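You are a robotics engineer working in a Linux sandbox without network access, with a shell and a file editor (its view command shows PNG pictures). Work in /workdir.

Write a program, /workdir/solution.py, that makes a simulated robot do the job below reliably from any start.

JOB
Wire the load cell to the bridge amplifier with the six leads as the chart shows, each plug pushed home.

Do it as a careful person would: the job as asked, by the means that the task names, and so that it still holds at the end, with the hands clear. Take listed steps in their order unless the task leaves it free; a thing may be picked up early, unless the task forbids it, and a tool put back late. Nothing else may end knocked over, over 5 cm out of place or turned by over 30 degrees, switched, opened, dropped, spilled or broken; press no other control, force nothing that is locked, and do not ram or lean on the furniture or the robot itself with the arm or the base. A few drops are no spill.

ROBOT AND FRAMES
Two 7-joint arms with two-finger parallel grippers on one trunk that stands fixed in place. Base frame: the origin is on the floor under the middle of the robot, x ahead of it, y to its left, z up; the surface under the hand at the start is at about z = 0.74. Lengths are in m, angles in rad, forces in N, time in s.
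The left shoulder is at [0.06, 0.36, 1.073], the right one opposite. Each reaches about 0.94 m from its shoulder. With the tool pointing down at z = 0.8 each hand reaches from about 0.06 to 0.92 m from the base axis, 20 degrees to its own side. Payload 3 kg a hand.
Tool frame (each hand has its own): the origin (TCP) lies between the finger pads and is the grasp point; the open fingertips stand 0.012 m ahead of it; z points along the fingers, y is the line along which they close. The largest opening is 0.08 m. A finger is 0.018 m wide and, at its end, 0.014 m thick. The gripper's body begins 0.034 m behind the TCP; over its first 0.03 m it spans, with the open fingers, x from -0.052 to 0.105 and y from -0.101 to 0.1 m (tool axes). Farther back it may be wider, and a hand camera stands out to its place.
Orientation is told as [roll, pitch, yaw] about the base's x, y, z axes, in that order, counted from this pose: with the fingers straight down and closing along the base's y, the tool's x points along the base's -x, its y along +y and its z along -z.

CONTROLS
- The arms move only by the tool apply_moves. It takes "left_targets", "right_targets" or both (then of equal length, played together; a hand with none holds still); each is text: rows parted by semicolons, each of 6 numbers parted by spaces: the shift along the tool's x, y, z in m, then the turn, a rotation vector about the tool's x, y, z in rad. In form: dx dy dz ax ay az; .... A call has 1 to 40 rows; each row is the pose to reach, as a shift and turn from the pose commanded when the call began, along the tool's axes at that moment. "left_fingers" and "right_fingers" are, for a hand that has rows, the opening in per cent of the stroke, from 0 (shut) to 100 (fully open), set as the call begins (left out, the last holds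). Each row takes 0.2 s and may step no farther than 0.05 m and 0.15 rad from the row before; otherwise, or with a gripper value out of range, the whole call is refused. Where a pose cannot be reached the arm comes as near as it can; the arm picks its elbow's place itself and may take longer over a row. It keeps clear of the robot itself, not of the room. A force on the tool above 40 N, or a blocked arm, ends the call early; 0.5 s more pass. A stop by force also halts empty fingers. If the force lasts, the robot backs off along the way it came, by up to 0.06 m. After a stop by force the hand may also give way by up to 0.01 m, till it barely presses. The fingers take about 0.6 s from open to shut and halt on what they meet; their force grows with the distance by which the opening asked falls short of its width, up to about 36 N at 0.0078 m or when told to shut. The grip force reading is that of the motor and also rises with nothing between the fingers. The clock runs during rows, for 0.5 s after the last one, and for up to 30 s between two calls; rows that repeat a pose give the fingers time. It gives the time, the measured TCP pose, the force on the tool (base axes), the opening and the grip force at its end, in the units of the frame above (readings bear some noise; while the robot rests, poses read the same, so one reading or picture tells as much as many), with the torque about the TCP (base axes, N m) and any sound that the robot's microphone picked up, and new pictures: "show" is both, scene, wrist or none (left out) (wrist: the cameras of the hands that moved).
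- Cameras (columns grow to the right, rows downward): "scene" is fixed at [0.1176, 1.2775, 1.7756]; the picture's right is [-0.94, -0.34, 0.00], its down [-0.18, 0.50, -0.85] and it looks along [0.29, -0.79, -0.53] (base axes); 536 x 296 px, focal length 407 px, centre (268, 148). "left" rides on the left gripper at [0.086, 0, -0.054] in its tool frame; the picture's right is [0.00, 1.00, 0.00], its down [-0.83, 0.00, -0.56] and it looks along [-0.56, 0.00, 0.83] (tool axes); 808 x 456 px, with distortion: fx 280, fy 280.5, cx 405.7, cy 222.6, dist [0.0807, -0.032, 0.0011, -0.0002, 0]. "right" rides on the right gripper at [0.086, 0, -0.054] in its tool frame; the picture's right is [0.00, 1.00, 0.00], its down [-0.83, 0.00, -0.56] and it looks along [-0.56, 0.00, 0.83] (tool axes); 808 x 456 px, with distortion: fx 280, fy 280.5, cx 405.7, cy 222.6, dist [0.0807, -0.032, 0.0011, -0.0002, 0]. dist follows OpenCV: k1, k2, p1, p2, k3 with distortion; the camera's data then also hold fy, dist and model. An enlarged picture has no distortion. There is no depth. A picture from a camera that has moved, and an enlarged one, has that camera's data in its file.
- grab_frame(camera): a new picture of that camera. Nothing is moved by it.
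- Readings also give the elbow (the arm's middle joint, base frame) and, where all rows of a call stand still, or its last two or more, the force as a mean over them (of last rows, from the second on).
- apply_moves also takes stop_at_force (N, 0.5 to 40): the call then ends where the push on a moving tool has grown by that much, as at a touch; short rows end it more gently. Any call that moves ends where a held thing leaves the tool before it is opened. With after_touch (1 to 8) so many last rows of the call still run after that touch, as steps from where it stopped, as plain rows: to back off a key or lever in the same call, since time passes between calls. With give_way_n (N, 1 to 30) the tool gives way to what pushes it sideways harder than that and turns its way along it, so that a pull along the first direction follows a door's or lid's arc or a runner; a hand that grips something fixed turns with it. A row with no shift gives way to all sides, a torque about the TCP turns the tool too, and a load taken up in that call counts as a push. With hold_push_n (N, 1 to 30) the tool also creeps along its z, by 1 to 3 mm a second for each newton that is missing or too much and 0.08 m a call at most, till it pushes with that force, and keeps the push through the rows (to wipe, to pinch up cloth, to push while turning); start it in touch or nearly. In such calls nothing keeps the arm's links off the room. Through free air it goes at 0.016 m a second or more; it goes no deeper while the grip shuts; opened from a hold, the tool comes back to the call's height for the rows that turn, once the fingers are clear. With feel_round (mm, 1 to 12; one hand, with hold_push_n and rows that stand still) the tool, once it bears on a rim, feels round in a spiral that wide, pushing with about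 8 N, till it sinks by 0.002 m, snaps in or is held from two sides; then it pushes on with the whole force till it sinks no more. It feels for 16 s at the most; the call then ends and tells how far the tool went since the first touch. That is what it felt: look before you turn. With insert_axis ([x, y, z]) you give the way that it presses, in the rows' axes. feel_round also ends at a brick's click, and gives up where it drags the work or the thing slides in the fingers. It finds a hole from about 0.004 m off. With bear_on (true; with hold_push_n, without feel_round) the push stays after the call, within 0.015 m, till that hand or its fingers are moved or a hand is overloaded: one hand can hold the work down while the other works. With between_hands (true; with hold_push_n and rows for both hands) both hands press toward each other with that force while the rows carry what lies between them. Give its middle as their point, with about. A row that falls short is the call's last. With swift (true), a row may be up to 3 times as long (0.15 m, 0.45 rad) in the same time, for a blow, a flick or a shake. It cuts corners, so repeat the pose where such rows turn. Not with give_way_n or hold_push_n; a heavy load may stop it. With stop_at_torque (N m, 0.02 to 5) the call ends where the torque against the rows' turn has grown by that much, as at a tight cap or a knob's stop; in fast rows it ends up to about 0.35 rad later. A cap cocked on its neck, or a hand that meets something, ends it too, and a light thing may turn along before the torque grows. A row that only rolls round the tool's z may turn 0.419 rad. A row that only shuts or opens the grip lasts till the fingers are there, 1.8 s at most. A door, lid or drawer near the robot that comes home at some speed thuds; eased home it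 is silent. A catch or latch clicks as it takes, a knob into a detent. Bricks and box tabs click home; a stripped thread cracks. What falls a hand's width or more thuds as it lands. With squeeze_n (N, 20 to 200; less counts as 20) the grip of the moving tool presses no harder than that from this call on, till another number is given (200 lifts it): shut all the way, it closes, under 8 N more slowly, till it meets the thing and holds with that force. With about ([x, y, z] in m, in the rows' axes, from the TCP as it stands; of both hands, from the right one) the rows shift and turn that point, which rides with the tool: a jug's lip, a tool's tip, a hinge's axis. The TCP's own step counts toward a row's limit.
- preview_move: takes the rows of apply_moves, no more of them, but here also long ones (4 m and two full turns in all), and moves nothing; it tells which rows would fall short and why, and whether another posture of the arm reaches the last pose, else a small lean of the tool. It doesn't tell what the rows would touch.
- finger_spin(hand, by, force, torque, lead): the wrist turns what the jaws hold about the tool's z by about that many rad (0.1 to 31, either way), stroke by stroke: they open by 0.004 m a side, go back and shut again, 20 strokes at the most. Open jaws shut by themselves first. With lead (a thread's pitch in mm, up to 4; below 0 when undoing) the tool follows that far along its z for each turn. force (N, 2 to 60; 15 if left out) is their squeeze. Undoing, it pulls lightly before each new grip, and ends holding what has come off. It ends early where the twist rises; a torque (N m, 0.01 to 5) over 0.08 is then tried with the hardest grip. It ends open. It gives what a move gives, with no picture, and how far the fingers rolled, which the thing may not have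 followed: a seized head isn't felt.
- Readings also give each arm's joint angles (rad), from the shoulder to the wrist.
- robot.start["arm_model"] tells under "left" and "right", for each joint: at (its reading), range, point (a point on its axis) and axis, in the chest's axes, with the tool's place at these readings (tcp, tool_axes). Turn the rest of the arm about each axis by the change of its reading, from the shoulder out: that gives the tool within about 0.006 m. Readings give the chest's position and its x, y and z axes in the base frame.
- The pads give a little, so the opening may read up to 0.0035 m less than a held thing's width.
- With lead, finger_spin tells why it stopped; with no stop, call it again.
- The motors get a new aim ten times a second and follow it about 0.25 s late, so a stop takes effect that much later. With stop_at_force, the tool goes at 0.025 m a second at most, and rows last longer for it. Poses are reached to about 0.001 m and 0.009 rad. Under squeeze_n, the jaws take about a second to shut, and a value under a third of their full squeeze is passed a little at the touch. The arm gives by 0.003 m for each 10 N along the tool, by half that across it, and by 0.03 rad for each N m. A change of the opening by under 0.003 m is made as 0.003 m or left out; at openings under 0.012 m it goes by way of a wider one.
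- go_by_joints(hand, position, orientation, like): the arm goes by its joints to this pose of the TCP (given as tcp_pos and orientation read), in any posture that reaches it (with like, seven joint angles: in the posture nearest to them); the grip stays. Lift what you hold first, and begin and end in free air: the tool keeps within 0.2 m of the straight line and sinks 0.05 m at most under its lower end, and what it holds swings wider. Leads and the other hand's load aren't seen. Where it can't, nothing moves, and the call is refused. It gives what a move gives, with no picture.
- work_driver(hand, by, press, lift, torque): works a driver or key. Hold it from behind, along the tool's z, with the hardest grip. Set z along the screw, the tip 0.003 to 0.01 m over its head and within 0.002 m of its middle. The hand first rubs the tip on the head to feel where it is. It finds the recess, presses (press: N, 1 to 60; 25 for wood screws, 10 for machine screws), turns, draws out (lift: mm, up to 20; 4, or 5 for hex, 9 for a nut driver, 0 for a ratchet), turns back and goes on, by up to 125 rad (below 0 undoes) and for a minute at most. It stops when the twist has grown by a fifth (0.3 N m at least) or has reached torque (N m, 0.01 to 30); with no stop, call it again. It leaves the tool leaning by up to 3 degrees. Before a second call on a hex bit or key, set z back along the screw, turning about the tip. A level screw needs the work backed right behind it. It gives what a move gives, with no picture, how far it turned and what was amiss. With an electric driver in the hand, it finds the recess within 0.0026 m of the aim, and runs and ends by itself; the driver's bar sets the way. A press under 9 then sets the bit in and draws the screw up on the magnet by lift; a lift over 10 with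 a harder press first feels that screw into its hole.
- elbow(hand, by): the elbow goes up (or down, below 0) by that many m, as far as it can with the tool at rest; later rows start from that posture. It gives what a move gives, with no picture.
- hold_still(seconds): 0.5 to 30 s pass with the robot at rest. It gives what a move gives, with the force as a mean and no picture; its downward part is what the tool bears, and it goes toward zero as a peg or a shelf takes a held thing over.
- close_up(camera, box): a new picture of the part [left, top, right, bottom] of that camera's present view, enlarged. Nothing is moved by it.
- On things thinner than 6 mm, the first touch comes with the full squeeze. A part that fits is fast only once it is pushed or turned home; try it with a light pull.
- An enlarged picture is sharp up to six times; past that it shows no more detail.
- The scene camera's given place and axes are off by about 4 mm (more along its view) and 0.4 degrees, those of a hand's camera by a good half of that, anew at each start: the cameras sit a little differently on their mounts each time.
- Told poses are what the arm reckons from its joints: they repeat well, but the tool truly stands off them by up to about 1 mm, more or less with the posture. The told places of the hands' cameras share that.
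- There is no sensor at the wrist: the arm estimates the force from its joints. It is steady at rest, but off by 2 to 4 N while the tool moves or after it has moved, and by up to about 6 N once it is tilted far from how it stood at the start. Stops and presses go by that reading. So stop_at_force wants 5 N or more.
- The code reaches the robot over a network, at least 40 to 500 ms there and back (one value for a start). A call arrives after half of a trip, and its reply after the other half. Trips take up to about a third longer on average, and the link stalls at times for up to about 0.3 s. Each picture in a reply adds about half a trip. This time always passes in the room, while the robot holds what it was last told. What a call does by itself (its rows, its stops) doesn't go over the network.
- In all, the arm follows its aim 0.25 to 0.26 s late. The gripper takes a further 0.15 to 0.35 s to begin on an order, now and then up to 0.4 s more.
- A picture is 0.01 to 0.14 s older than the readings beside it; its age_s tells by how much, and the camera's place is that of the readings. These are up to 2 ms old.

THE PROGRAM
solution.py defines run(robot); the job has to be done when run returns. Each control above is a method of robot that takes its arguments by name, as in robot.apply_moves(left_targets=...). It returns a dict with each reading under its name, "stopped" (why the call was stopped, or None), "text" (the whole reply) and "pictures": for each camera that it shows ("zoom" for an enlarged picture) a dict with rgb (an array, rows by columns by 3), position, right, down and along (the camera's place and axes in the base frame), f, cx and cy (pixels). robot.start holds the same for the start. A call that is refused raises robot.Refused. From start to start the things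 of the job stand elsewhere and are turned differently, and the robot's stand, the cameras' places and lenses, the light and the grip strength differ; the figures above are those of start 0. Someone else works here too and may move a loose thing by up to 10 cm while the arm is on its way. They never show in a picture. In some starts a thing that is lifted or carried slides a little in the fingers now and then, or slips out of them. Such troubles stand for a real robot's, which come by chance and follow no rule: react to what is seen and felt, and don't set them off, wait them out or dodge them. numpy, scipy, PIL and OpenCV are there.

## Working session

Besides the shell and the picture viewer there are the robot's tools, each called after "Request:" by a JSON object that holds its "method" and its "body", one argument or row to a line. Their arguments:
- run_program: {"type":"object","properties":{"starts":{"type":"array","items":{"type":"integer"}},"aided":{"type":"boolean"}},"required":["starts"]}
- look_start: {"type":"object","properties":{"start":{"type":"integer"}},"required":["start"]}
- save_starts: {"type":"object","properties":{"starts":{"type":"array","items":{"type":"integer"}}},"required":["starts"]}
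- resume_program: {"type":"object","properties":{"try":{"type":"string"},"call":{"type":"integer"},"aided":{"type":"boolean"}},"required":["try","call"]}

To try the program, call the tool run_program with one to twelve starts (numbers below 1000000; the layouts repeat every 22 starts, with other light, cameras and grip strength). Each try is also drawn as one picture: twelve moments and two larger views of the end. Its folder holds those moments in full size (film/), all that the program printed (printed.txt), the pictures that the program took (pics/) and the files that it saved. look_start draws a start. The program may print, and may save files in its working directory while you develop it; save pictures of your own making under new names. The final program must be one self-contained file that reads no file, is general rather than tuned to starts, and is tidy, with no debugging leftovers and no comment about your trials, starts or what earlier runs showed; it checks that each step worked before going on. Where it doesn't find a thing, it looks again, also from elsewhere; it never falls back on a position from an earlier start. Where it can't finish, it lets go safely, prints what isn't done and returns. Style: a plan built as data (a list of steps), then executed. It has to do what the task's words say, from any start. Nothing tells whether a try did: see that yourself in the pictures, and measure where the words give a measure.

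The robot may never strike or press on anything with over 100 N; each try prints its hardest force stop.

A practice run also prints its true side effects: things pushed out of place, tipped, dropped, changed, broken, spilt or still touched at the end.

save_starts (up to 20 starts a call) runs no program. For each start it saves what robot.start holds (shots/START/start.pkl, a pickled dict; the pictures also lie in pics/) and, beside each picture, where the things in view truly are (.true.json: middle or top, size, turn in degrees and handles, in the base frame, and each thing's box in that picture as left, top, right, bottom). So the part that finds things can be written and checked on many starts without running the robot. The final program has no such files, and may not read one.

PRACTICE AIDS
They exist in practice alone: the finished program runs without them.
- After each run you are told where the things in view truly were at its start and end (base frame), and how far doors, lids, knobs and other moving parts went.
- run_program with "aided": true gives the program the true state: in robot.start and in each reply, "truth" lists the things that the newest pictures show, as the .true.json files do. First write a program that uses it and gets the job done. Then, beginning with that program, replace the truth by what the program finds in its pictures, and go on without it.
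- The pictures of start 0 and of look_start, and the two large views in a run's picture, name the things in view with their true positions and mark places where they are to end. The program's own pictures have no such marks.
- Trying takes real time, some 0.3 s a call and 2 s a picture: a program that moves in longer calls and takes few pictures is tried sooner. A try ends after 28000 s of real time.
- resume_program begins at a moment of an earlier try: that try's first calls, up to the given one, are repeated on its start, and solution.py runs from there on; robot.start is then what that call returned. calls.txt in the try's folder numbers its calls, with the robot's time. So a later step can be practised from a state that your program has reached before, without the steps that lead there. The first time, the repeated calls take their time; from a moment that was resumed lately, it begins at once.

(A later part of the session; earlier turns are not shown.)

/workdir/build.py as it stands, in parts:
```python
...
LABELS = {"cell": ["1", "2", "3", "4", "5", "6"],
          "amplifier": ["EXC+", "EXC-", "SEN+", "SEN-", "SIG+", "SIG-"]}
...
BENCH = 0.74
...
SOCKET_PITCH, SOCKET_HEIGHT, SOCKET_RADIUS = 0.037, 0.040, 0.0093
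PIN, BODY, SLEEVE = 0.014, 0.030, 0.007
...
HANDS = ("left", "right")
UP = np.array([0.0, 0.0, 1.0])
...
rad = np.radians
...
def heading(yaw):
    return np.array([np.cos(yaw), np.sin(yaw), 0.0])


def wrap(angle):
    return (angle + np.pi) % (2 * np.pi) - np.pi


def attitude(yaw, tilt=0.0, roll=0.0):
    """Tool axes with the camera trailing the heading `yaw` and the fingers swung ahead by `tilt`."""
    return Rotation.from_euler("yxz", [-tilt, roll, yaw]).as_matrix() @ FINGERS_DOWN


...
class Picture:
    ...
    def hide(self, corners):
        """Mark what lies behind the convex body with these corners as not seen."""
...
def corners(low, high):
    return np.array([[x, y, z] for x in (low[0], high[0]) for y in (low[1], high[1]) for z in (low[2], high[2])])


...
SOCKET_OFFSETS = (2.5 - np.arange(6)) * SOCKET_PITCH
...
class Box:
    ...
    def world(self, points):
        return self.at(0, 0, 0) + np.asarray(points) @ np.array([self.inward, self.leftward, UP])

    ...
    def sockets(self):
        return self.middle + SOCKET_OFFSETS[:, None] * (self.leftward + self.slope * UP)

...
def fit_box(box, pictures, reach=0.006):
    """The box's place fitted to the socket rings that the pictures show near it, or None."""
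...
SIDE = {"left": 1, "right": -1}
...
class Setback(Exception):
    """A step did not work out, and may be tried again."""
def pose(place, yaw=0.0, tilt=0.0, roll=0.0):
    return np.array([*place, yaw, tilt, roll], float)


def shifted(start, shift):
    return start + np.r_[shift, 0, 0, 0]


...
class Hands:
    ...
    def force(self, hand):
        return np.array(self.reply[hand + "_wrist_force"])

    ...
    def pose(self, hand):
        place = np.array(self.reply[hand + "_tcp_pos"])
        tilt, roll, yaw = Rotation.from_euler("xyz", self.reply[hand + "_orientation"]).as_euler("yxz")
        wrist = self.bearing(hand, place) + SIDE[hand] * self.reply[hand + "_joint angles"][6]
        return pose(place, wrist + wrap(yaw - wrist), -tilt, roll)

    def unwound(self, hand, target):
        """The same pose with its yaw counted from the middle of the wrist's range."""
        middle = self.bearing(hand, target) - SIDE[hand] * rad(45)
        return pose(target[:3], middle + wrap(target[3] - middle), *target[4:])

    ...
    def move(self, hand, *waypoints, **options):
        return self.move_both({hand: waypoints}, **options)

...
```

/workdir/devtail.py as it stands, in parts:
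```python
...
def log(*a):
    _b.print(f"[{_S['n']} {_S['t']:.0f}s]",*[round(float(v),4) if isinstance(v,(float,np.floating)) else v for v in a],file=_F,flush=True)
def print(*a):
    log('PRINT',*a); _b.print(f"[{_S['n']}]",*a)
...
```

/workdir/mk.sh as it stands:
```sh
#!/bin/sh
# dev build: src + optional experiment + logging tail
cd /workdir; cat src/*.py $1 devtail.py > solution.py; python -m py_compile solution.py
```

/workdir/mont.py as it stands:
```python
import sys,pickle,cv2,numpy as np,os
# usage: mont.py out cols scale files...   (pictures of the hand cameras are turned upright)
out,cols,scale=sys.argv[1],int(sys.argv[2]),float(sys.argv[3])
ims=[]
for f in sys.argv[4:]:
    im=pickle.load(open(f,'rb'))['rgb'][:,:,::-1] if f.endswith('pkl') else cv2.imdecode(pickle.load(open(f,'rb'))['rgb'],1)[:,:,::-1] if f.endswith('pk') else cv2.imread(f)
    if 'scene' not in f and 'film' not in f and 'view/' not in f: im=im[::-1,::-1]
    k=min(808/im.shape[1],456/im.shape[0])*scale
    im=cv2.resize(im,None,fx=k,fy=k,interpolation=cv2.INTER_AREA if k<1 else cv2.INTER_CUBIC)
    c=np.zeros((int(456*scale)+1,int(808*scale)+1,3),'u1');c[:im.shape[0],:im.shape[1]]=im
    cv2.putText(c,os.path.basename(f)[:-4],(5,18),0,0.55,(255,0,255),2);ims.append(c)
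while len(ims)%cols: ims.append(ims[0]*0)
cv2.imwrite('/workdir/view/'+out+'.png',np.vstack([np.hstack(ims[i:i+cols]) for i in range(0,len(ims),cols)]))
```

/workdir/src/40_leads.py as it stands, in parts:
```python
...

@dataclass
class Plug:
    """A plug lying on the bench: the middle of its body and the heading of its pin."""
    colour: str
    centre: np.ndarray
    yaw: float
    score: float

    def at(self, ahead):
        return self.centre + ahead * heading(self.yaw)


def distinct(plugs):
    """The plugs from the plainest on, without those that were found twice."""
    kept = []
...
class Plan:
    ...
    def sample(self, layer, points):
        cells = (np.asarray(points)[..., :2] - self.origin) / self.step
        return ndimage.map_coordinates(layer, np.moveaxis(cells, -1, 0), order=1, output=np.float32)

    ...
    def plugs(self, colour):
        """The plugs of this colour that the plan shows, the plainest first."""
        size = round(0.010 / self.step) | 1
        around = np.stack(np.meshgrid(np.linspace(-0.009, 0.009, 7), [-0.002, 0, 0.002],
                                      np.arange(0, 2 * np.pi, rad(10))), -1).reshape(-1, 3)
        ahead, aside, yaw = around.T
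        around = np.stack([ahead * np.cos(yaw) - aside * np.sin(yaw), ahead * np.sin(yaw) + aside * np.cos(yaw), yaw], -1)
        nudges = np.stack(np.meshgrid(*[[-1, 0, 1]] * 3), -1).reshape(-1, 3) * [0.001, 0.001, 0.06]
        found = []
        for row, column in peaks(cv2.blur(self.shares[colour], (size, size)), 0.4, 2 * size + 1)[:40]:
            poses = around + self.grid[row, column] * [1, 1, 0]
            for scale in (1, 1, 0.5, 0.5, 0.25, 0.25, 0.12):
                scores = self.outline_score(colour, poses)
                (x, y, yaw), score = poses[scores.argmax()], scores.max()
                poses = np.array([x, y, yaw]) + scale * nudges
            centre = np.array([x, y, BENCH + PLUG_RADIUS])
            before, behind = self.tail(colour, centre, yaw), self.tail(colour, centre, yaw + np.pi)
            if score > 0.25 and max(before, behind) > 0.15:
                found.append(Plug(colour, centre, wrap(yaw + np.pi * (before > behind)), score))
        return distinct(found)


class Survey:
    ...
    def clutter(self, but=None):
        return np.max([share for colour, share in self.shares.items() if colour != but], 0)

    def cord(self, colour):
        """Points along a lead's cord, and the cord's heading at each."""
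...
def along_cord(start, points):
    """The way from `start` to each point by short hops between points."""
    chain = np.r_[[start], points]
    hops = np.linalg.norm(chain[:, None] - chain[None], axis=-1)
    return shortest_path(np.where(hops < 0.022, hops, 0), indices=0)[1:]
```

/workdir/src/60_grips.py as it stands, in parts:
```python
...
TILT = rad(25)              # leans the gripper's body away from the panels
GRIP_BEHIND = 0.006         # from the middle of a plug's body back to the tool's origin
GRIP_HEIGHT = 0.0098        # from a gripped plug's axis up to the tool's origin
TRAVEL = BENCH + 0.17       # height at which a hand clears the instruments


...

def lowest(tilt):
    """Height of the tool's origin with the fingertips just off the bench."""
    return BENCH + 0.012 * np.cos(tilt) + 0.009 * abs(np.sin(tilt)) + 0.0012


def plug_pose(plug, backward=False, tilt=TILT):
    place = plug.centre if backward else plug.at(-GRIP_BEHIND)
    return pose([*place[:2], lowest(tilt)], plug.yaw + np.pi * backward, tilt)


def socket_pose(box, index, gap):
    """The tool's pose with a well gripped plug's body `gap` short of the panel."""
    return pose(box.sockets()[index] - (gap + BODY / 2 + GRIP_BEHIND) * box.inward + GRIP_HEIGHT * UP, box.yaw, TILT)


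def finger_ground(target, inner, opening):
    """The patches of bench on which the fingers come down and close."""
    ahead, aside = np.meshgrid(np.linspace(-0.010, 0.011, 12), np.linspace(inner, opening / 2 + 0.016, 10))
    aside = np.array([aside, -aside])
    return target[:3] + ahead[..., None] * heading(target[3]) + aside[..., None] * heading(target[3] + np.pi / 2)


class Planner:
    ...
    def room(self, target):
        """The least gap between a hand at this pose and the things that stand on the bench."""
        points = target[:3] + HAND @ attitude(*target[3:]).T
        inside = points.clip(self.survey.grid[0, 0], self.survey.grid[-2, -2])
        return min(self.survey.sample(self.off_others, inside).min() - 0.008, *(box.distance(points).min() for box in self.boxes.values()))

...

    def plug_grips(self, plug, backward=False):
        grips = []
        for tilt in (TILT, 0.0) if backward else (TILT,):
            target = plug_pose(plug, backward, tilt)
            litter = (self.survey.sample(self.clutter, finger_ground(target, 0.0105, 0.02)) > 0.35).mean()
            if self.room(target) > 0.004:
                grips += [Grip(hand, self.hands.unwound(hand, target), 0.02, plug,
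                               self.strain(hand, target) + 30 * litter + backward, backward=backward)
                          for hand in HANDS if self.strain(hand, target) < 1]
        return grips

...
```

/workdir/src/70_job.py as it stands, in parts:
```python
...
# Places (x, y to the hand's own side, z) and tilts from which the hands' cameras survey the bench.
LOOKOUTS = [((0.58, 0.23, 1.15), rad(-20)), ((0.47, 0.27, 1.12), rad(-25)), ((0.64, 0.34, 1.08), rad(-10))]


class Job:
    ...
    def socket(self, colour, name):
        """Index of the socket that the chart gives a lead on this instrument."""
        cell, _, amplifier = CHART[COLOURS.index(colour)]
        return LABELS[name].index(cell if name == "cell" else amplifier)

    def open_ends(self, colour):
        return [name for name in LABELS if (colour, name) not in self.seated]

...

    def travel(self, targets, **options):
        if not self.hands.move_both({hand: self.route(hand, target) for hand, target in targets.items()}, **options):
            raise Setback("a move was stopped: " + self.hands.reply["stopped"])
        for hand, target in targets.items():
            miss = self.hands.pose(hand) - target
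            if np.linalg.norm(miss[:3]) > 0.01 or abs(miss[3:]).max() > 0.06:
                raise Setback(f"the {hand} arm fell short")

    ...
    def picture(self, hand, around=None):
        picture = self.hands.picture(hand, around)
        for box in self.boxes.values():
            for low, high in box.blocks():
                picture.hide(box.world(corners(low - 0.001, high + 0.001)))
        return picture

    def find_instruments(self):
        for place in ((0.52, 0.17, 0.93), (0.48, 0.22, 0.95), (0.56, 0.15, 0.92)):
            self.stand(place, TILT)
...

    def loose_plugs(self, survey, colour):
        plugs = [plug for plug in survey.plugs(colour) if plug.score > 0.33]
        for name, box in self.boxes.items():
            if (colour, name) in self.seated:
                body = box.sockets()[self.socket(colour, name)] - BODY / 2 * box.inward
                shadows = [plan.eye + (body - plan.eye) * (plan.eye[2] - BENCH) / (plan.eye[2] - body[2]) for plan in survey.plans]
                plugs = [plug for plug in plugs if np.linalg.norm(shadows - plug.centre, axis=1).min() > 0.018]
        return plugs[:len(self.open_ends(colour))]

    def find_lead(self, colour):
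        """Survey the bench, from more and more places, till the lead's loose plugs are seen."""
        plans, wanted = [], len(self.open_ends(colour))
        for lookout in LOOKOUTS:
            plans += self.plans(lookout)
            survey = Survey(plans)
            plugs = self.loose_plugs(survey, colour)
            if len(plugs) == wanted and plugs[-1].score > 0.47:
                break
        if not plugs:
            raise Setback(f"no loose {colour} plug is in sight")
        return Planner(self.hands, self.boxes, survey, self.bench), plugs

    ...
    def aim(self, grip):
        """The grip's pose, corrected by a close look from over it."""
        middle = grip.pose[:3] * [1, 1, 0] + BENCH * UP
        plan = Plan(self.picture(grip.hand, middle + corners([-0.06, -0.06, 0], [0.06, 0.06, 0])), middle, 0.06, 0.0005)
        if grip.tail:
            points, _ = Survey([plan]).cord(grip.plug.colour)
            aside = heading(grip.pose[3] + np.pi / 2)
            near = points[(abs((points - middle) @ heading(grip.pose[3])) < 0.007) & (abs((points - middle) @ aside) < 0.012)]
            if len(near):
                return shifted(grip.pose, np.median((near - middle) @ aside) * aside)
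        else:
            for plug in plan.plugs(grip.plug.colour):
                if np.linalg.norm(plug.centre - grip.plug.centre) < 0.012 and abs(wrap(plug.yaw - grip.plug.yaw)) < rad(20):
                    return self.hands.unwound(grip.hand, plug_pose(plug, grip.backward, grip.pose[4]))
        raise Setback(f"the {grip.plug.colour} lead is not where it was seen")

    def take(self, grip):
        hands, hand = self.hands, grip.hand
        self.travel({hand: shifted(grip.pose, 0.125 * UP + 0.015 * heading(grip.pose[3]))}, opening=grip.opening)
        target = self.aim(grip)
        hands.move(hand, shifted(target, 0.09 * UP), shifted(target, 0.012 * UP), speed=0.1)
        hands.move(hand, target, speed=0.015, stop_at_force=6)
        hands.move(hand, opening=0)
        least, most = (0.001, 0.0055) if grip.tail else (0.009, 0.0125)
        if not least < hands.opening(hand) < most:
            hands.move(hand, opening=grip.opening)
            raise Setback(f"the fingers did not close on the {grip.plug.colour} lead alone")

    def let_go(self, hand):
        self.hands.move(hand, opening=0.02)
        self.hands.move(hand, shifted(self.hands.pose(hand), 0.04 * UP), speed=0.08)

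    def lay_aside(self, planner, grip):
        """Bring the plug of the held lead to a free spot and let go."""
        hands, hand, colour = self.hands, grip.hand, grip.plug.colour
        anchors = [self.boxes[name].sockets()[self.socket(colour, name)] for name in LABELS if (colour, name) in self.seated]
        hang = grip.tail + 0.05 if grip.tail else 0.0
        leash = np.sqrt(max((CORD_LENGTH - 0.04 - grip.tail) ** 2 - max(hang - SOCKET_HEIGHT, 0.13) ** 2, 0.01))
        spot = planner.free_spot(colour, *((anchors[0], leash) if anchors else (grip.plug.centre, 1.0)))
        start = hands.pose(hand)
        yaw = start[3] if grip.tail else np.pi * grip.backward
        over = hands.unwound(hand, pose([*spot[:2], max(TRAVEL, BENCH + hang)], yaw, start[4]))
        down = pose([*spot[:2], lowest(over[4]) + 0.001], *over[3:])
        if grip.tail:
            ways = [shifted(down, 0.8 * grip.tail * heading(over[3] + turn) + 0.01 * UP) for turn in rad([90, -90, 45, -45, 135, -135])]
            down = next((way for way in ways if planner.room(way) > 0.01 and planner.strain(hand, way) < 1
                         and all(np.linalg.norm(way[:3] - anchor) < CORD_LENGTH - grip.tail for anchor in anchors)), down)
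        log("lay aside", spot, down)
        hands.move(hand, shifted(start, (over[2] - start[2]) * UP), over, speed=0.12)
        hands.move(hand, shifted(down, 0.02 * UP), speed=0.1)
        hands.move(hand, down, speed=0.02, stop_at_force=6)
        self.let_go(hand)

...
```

View /workdir/view/a.png

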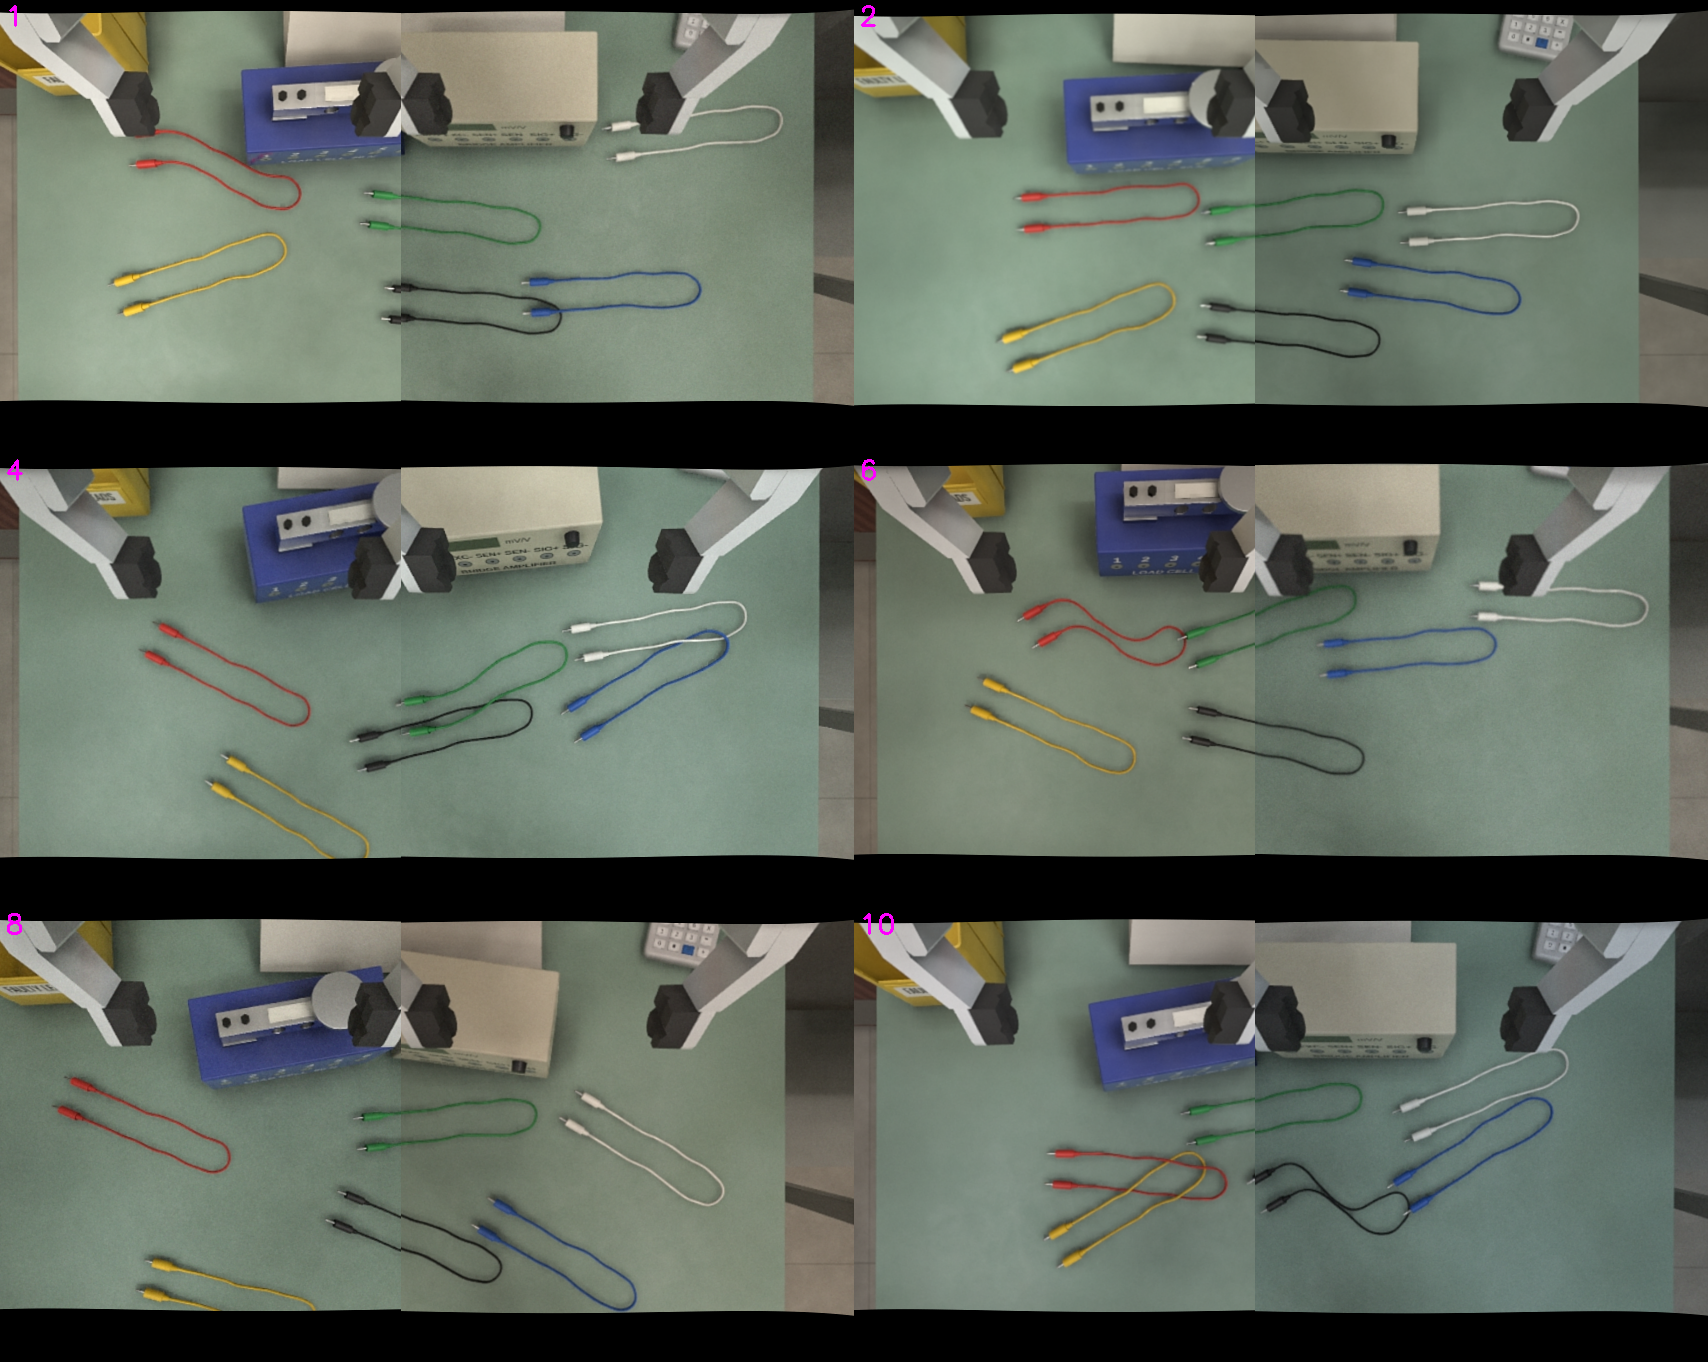

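```bash
cd /workdir && ls runs/015_start2 | grep -v '\.pk$'; ls runs/015_start2/film; sed -n '276,282p' runs/015_start2/calls.txt | cut -c1-600; python mont.py a 3 0.6 runs/015_start2/*insert*z.pk $(ls runs/015_start2/film/* | tail -1)
```

```text
calls.txt
film
film.png
log.txt
pics
printed.txt
solution.py
00_0s.png
01_27s.png
02_53s.png
03_78s.png
04_107s.png
05_137s.png
06_165s.png
07_213s.png
08_265s.png
09_338s.png
10_422s.png
11_505s.png
276 493.4 s apply_moves
277 494.6 s apply_moves
278 496.2 s apply_moves
279 497.0 s apply_moves
280 497.9 s apply_moves
281 498.8 s apply_moves
282 499.6 s apply_moves
```

View /workdir/view/a.png

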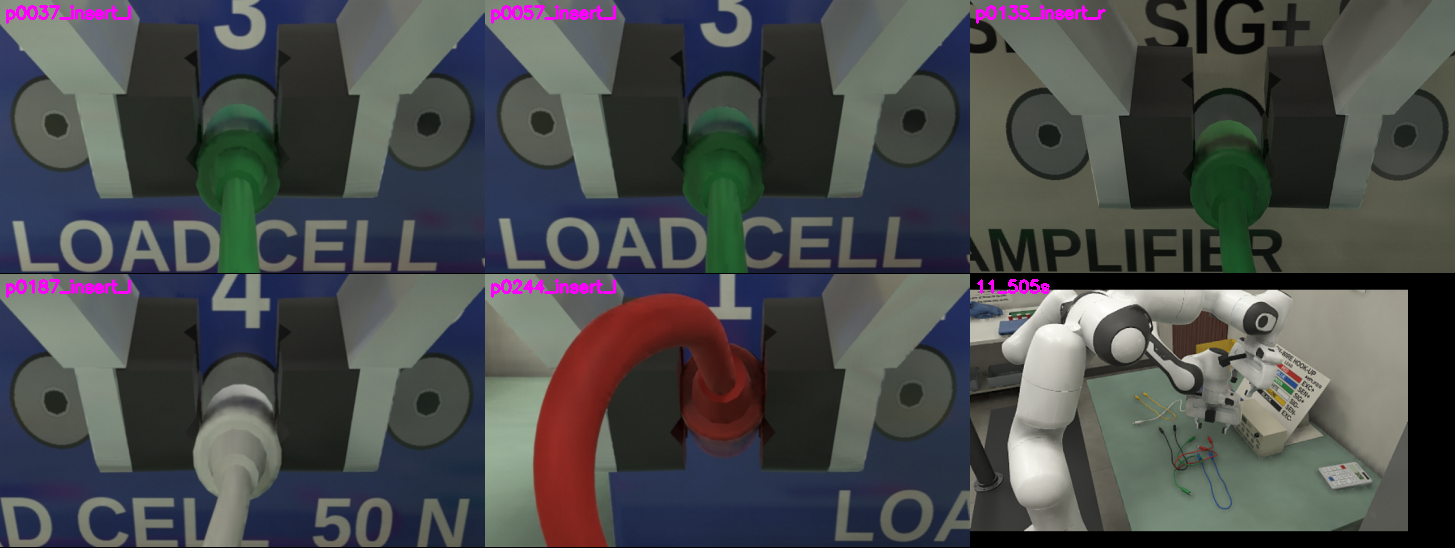

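View /workdir/runs/015_start2/film/11_505s.png

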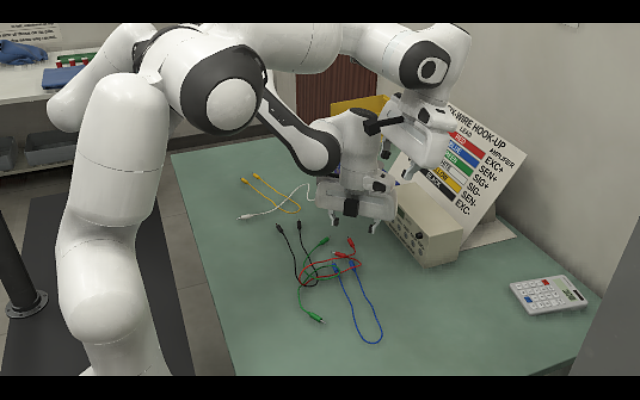

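```bash
cd /workdir && cat kin.py && ls runs/015_start2/pics | tail -5
```

```text
import numpy as np, pickle
from scipy.spatial.transform import Rotation as Rot
from scipy.optimize import least_squares
AM=pickle.load(open('/workdir/shots/0/start.pkl','rb'))['arm_model']
def fk(h,q):
    m=AM[h];R=np.eye(3);t=np.array([0,0,1.073]);P=[]
    for a,p,d in zip(m['axis'],m['point'],np.asarray(q)-m['at']):
        p=np.array(p);P.append(t+R@p)
        Q=Rot.from_rotvec(np.array(a)*d).as_matrix();t=t+R@(p-Q@p);R=R@Q
    return t+R@m['tcp'],R@np.array(m['tool_axes']).T,P
def ik(h,p,R,q0=None):
    m=AM[h];lo,hi=np.array(m['range']).T
    def f(q):
        a,B,_=fk(h,q);return np.r_[a-p,0.2*Rot.from_matrix(B@R.T).as_rotvec()]
    r=least_squares(f,m['at'] if q0 is None else q0,bounds=(lo,hi),max_nfev=60);return r.x,np.linalg.norm(r.fun)
307_left.png
308_right.json
308_right.png
310_zoom.json
310_zoom.png
```

```bash
cd /workdir && cp -r src src_v1
python - <<'E'
import re
s=open('src/60_grips.py').read()
s=s.replace('''GRIP_BEHIND = 0.006 ''','''GRIP_BEHIND = 0.009 ''')
s=s.replace('''TRAVEL = BENCH + 0.17       # height at which a hand clears the instruments
''','''TRAVEL = BENCH + 0.14       # height at which a hand clears the instruments
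HOIST = BENCH + 0.52        # height at which a lead that is held by one plug hangs free
OVERHANG = 0.05             # how far a cord stands out from the fingers before it hangs down
''')
a=s.index('@dataclass\nclass Grip'); b=s.index('def lowest')
s=s[:a]+'''@dataclass
class Grip:
    """A way to take hold of a lead. The plug that is meant lies `tail` along the cord, ahead unless `backward`."""
    hand: str
    pose: np.ndarray
    opening: float
    plug: Plug
    cost: float
    tail: float = 0.0
    backward: bool = False
    skew: float = 0.0


'''+s[b:]
s=s.replace('''def plug_pose(plug, backward=False, tilt=TILT):
    place = plug.centre if backward else plug.at(-GRIP_BEHIND)
    return pose([*place[:2], lowest(tilt)], plug.yaw + np.pi * backward, tilt)
''','''def plug_pose(plug, backward=False, tilt=TILT, skew=0.0):
    place = plug.centre if backward else plug.at(-GRIP_BEHIND)
    return pose([*place[:2], lowest(tilt)], plug.yaw + np.pi * backward + skew, tilt)
''')
a=s.index('    def plug_grips')
s=s[:a]+'''    def litter(self, layer, target, inner, opening):
        return (self.survey.sample(layer, finger_ground(target, inner, opening)) > 0.35).mean()

    def grips(self, target, opening, plug, cost, **kind):
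        if self.room(target) < 0.005:
            return []
        return [Grip(hand, self.hands.unwound(hand, target), opening, plug, cost + self.strain(hand, target), **kind)
                for hand in HANDS if self.strain(hand, target) < 1]

    def plug_grips(self, plug, backward=False):
        grips = []
        for tilt in (TILT, 0.0) if backward else (TILT,):
            for skew, opening in ((0, 0.02), (rad(20), 0.026), (rad(-20), 0.026)):
                target = plug_pose(plug, backward, tilt, skew)
                cost = 30 * self.litter(self.clutter, target, opening / 2, opening) + backward + 2 * abs(skew)
                grips += self.grips(target, opening, plug, cost, backward=backward, skew=skew)
        return grips

    def cord_grips(self, plug):
        points, yaws = self.survey.cord(plug.colour)
        tails = along_cord(plug.centre, points)
        others, grips = self.survey.clutter(but=plug.colour), []
        for point, yaw, tail in zip(points, yaws, tails):
            if not 0.04 < tail < 0.33:
                continue
            nearer = points[np.where(np.linalg.norm(points - point, axis=1) < 0.022, tails, np.inf).argmin()]
            yaw += np.pi * ((nearer - point) @ heading(yaw) < 0)
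            for skew, opening in ((0, 0.016), (rad(35), 0.028), (rad(-35), 0.028)):
                for backward in (False, True):
                    target = pose([*point[:2], lowest(rad(10))], yaw + skew + np.pi * backward, rad(10))
                    litter = self.litter(others, target, 0, opening) + self.litter(self.clutter, target, opening / 2, opening)
                    grips += self.grips(target, opening, plug, 1.5 + 30 * litter + 5 * tail + abs(skew) / 2,
                                        tail=tail, backward=backward)
        return grips

    def landings(self, colour, side, near, anchor=None):
        """Bare places where a plug of this lead may be laid, the best first.

        The plug points ahead or to the `side` of its instrument. Its cord is to reach `anchor` without crossing it.
        """
        bare = self.bench & (cv2.blur(self.survey.clutter(but=colour), (3, 3)) < 0.25)
        space = ndimage.distance_transform_edt(bare) * self.survey.step
        spots = self.survey.grid[::8, ::8].reshape(-1, 3)
        base = (-0.02 * np.linalg.norm(spots - near, axis=1) - (0.14 - self.survey.sample(self.off_boxes, spots)).clip(0)
                - (0.42 - spots[:, 0]).clip(0) - (spots[:, 0] - 0.68).clip(0) - (abs(spots[:, 1]) - 0.4).clip(0))
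        found = []
        for yaw in side * rad([75, 40, 0]):
            score = base + np.min([self.survey.sample(space, spots + d * heading(yaw)) for d in (-0.015, 0.015)], 0).clip(0, 0.06)
            if anchor is not None:
                run = (anchor - spots + 0.1 * heading(yaw)) * [1, 1, 0]
                length = np.linalg.norm(run, axis=1)
                beside = 0.1 * side * np.cross(run, heading(yaw))[:, 2] / length
                score -= (length - 0.27).clip(0) + 0.5 * (0.06 - beside).clip(0)
            found += [Plug(colour, spots[i], yaw, score[i]) for i in np.argsort(-score)[:150]]
        return sorted(found, key=lambda plug: -plug.score)

    def passable(self, hand, poses):
        return all(self.strain(hand, target) < 1 and (target[2] > TRAVEL or self.room(target) > 0.01) for target in poses)

    def laying_out(self, grip, side, anchor):
        """Poses that let the free plug of a lead, held by its other plug, touch down and tip over on a bare place."""
        for plug in self.landings(grip.plug.colour, side, grip.plug.centre, anchor):
            over = pose([*(plug.at(0.04) + OVERHANG * heading(0))[:2], HOIST], 0, TILT)
            poses = [over, shifted(over, -0.13 * heading(plug.yaw) - 0.15 * UP)]
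            if self.passable(grip.hand, poses):
                log("landing", plug)
                return poses
        raise Setback(f"there is no room to lay out the {grip.plug.colour} lead")

    def laying_down(self, grip, side, anchor):
        """Poses that lay the plug that a grip is meant for on a bare place, and end on the bench."""
        overhang = min(grip.tail, OVERHANG)
        for plug in self.landings(grip.plug.colour, side, grip.plug.centre, anchor):
            for outward in plug.yaw + (rad([90, -90]) if grip.tail > 0.14 else np.zeros(1)):
                place = plug.at(0.03 * (grip.tail > 0.08)) - overhang * heading(outward)
                over = self.hands.unwound(grip.hand, pose([*place[:2], BENCH + grip.tail + 0.04],
                                                          outward + np.pi * grip.backward, grip.pose[4]))
                down = shifted(over, (overhang - grip.tail) * heading(plug.yaw) + (lowest(over[4]) + 0.002 - over[2]) * UP)
                if self.passable(grip.hand, [over, down]):
                    log("landing", plug)
                    return over, down
        raise Setback(f"there is no room to lay down the {grip.plug.colour} lead")


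'''
open('src/60_grips.py','w').write(s)

s=open('src/40_leads.py').read()
s=s.replace('''                found.append(Plug(colour, centre, wrap(yaw + np.pi * (before > behind)), score))''','''                yaw = wrap(yaw + np.pi * (before > behind))
                found.append(Plug(colour, centre + 0.001 * heading(yaw), yaw, score))''')
open('src/40_leads.py','w').write(s)

s=open('src/70_job.py').read()
s=s.replace('''LOOKOUTS = [((0.58, 0.23, 1.15), rad(-20)), ((0.47, 0.27, 1.12), rad(-25)), ((0.64, 0.34, 1.08), rad(-10))]
''','''LOOKOUTS = [((0.53, 0.22, 1.15), rad(-20)), ((0.45, 0.28, 1.12), rad(-25)), ((0.64, 0.34, 1.08), rad(-10))]
PARKED = {hand: pose([0.40, 0.44 * SIDE[hand], 1.08]) for hand in HANDS}
BOX_SIDE = {"cell": 1, "amplifier": -1}
''')
s=s.replace('''    def travel(self, targets, **options):
''','''    def anchor(self, colour, name):
        """Where the cord leaves a plug that is in its socket."""
        return self.boxes[name].sockets()[self.socket(colour, name)] - 0.05 * self.boxes[name].inward

    def go(self, hand, *waypoints, **options):
        if not self.hands.move(hand, *waypoints, **options):
            raise Setback("a move was stopped: " + self.hands.reply["stopped"])

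    def travel(self, targets, **options):
''')
s=s.replace('''                picture.hide(box.world(corners(low - 0.001, high + 0.001)))
''','''                picture.hide(box.world(corners(low - 0.001, high + 0.001)))
        for colour, name in self.seated:
            hull = corners([-BODY - SLEEVE, -0.008, -0.008], [0, 0.008, 0.008])
            picture.hide(self.boxes[name].world(hull + [0, SOCKET_OFFSETS[self.socket(colour, name)], SOCKET_HEIGHT]))
''')
a=s.index('    def loose_plugs'); b=s.index('    def find_lead')
s=s[:a]+s[b:]
s=s.replace("plugs = self.loose_plugs(survey, colour)","plugs = [plug for plug in survey.plugs(colour) if plug.score > 0.33][:wanted]")
s=s.replace("plug_pose(plug, grip.backward, grip.pose[4]))","plug_pose(plug, grip.backward, grip.pose[4], grip.skew))")
s=s.replace("self.travel({hand: shifted(grip.pose, 0.125 * UP + 0.015 * heading(grip.pose[3]))}, opening=grip.opening)",
"self.travel({**PARKED, hand: shifted(grip.pose, 0.125 * UP + 0.015 * heading(grip.pose[3]))}, opening=grip.opening)")
a=s.index('    def lay_aside')
s=s[:a]+'''    def lay_down(self, planner, grip):
        """Bring the plug of the held lead to a bare place and let go."""
        hand, colour = grip.hand, grip.plug.colour
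        ends = self.open_ends(colour)
        anchor = next((self.anchor(colour, name) for name in LABELS if name not in ends), None)
        over, down = planner.laying_down(grip, BOX_SIDE[ends[0]], anchor)
        start, height = self.hands.pose(hand), max(over[2], TRAVEL)
        self.go(hand, *(shifted(end, (height - end[2]) * UP) for end in (start, over)), speed=0.12)
        self.go(hand, over, shifted(down, 0.012 * UP), speed=0.1)
        self.hands.move(hand, down, speed=0.012, stop_at_force=6)
        self.let_go(hand)

    def lay_out(self, planner, grip, name):
        """Hoist a lead by the plug that is meant for this instrument, and lay its other plug ready."""
        over, lowered = planner.laying_out(grip, -BOX_SIDE[name], self.anchor(grip.plug.colour, name))
        start = self.hands.pose(grip.hand)
        self.go(grip.hand, shifted(start, 0.14 * UP), shifted((2 * start + over) / 3, 0.2 * UP), over, speed=0.15)
        self.go(grip.hand, lowered, speed=0.1)

    # ---- plugging in

    def push(self, hand, box, index):
        hands, home = self.hands, socket_pose(box, index, 0)
        hands.heard, rest = "", hands.force(hand)
        hands.move(hand, socket_pose(box, index, PIN - 0.007), speed=0.01, stop_at_force=14)
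        trace = []
        for _ in range(24):
            gap, push = (home - hands.pose(hand))[:3] @ box.inward, (rest - hands.force(hand)) @ box.inward
            trace.append(f"{gap*1000:.1f}:{push:.0f}")
            if "snap" in hands.heard or gap < -0.003 or push > (9 if gap > PIN - 0.002 else 30):
                break
            hands.move(hand, shifted(hands.pose(hand), 0.0012 * box.inward))
        log("  push", *trace, hands.heard, hands.force(hand) - rest)
        return "snap" in hands.heard, gap

    def insert(self, hand, colour, name):
        hands, index = self.hands, self.socket(colour, name)
        hover = socket_pose(self.boxes[name], index, PIN + 0.025)
        self.travel({hand: shifted(hover, (TRAVEL - hover[2]) * UP)}, speed=0.15)
        high = fit_box(self.boxes[name], [hands.picture(hand)])
        self.go(hand, shifted(hover, 0.04 * UP), speed=0.1)
        box = fit_box(self.boxes[name], [hands.picture(hand)]) or high
        if not box:
            raise Setback(f"the {name} is not where it was seen")
        log("box", box.middle - self.boxes[name].middle, np.degrees(box.yaw - self.boxes[name].yaw), high and high.middle - box.middle)
        self.boxes[name] = box
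        here = hands.pose(hand)
        hands.picture(hand, here[:3] + corners([0, -0.02, -0.015], [0, 0.02, 0.03]) @ attitude(*here[3:]).T)
        self.go(hand, shifted(socket_pose(box, index, PIN + 0.008), 0.02 * UP), socket_pose(box, index, PIN + 0.006), speed=0.05)
        here = hands.pose(hand)
        hands.picture(hand, here[:3] + corners([0, -0.02, -0.015], [0, 0.02, 0.03]) @ attitude(*here[3:]).T)
        home, gap = self.push(hand, box, index)
        if home or gap < 0.008:
            self.seated.add((colour, name))
            if not home:
                print("HALF", colour, name)
            return self.let_go(hand)
        hands.move(hand, socket_pose(box, index, PIN + 0.012), speed=0.02)
        raise Setback(f"the {colour} plug did not go home")

    def connect(self, colour):
        """Plug in both ends of a lead."""
        for _ in range(6):
            ends = self.open_ends(colour)
            if not ends:
                return
            planner, plugs = self.find_lead(colour)
            options = [(grip.cost + strain + 0.3 * (SIDE[grip.hand] != BOX_SIDE[name]), grip, name)
                       for plug in plugs for grip in planner.plug_grips(plug) if grip.cost < 2 for name in ends
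                       for strain in [planner.strain(grip.hand, socket_pose(self.boxes[name], self.socket(colour, name), 0))] if strain < 1]
            log(colour, plugs)
            if options:
                _, grip, name = min(options, key=lambda option: option[0])
                log("direct", name, grip)
                self.take(grip)
                try:
                    if len(ends) == 2:
                        self.lay_out(planner, grip, name)
                    self.insert(grip.hand, colour, name)
                except Setback:
                    self.lay_down(planner, grip)
                    raise
            else:
                ways = [grip for plug in plugs
                        for grip in planner.plug_grips(plug) + planner.plug_grips(plug, backward=True) + planner.cord_grips(plug)]
                if not ways:
                    raise Setback(f"no hand can get at the {colour} lead")
                grip = min(ways, key=lambda way: way.cost)
                log("relocate", grip)
                self.take(grip)
                self.lay_down(planner, grip)
        raise Setback(f"the {colour} lead did not come to lie handy")


def run(robot):
    job = Job(robot)
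    plan = [(job.find_instruments,), (job.map_bench,)]
    plan += [(job.connect, colour) for colour in ("green", "white", "blue", "black", "red", "yellow")]
    for step, *arguments in plan:
        for _ in range(3):
            try:
                step(*arguments)
                break
            except Setback as setback:
                print(setback)
    print(len(job.seated), "seated")
'''
open('src/70_job.py','w').write(s)
E
./mk.sh
```

```text
(no output)
```

Request:
{"method": "run_program", "body": {
  "starts": [8,4],
  "aided": true
}}

```text
start 8: the program ran to its end; ended at 523 s after 394 calls; force stops 0; side effects: none; picture: runs/022_start8/film.png
truly, at the start (base frame, m): red lead middle [0.641, 0.358, 0.742]; red plug middle [0.675, 0.496, 0.746], turned -3.0 degrees; red plug middle [0.717, 0.478, 0.746], turned 154.0 degrees; blue lead middle [0.444, -0.259, 0.742]; blue plug middle [0.496, -0.127, 0.746], turned -12.0 degrees; blue plug middle [0.535, -0.15, 0.746], turned 146.0 degrees; green lead middle [0.662, -0.096, 0.742]; green plug middle [0.623, 0.04, 0.746], turned -177.0 degrees; green plug middle [0.669, 0.046, 0.746], turned -179.0 degrees; white lead middle [0.603, -0.389, 0.742]; white plug middle [0.655, -0.257, 0.746], turned 145.0 degrees; white plug middle [0.695, -0.281, 0.746], turned 143.0 degrees; yellow lead middle [0.389, 0.229, 0.742]; yellow plug middle [0.405, 0.37, 0.746], turned 152.0 degrees; yellow plug middle [0.449, 0.357, 0.746], turned -10.0 degrees; black lead middle [0.474, -0.049, 0.742]
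truly, at the end (base frame, m): red lead middle [0.605, 0.111, 0.755]; red plug middle [0.701, 0.254, 0.78], turned -76.0 degrees; red plug middle [0.751, -0.009, 0.779], turned -12.0 degrees; blue lead middle [0.647, 0.083, 0.768]; blue plug middle [0.708, 0.218, 0.78], turned 103.0 degrees; blue plug middle [0.74, -0.082, 0.78], turned -77.0 degrees; green lead middle [0.648, 0.01, 0.756]; green plug middle [0.729, -0.155, 0.78], turned -96.0 degrees; green plug middle [0.714, 0.181, 0.78], turned -69.0 degrees; white lead middle [0.633, -0.026, 0.758]; white plug middle [0.724, -0.191, 0.78], turned -84.0 degrees; white plug middle [0.718, 0.144, 0.779], turned 76.0 degrees; yellow lead middle [0.604, -0.006, 0.758]; yellow plug middle [0.728, 0.108, 0.78], turned -72.0 degrees; yellow plug middle [0.736, -0.119, 0.78], turned 71.0 degrees; black lead middle [0.615, 0.0, 0.758]
[129] HALF white cell
[163] HALF blue amplifier
[328] HALF red amplifier
[394] 12 seated

start 4: the program ran to its end; ended at 586 s after 399 calls; force stops 0; side effects: none; picture: runs/022_start4/film.png
truly, at the start (base frame, m): red lead middle [0.635, 0.235, 0.742]; red plug middle [0.677, 0.371, 0.746], turned -6.0 degrees; red plug middle [0.719, 0.35, 0.746], turned 150.0 degrees; blue lead middle [0.654, -0.389, 0.743]; blue plug middle [0.561, -0.278, 0.746], turned 36.0 degrees; blue plug middle [0.604, -0.259, 0.746], turned -149.0 degrees; green lead middle [0.64, -0.149, 0.743]; green plug middle [0.565, -0.026, 0.746], turned -173.0 degrees; green plug middle [0.61, -0.018, 0.746], turned -174.0 degrees; white lead middle [0.722, -0.411, 0.743]; white plug middle [0.676, -0.283, 0.746], turned 11.0 degrees; white plug middle [0.719, -0.264, 0.746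], turned -174.0 degrees; yellow lead middle [0.427, 0.14, 0.742]; yellow plug middle [0.48, 0.272, 0.746], turned 137.0 degrees; yellow plug middle [0.519, 0.248, 0.746], turned -25.0 degrees; black lead middle [0.57, -0.09, 0.742]
truly, at the end (base frame, m): red lead middle [0.677, 0.053, 0.758]; red plug middle [0.792, -0.072, 0.78], turned -80.0 degrees; red plug middle [0.764, 0.199, 0.78], turned -77.0 degrees; blue lead middle [0.675, -0.031, 0.749]; blue plug middle [0.747, 0.171, 0.746], turned -37.0 degrees; blue plug middle [0.797, -0.146, 0.78], turned 81.0 degrees; green lead middle [0.692, -0.061, 0.754]; green plug middle [0.774, 0.126, 0.78], turned 94.0 degrees; green plug middle [0.808, -0.219, 0.78], turned 91.0 degrees; white lead middle [0.701, -0.082, 0.76]; white plug middle [0.812, -0.256, 0.78], turned -81.0 degrees; white plug middle [0.777, 0.089, 0.78], turned 91.0 degrees; yellow lead middle [0.67, -0.083, 0.762]; yellow plug middle [0.804, -0.183, 0.78], turned -85.0 degrees; yellow plug middle [0.78, 0.052, 0.78], turned -82.0 degrees; black lead middle [0.665, -0.064, 0.757]
[190] HALF blue amplifier
[224] HALF blue cell
[313] HALF red cell
[399] 12 seated
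```

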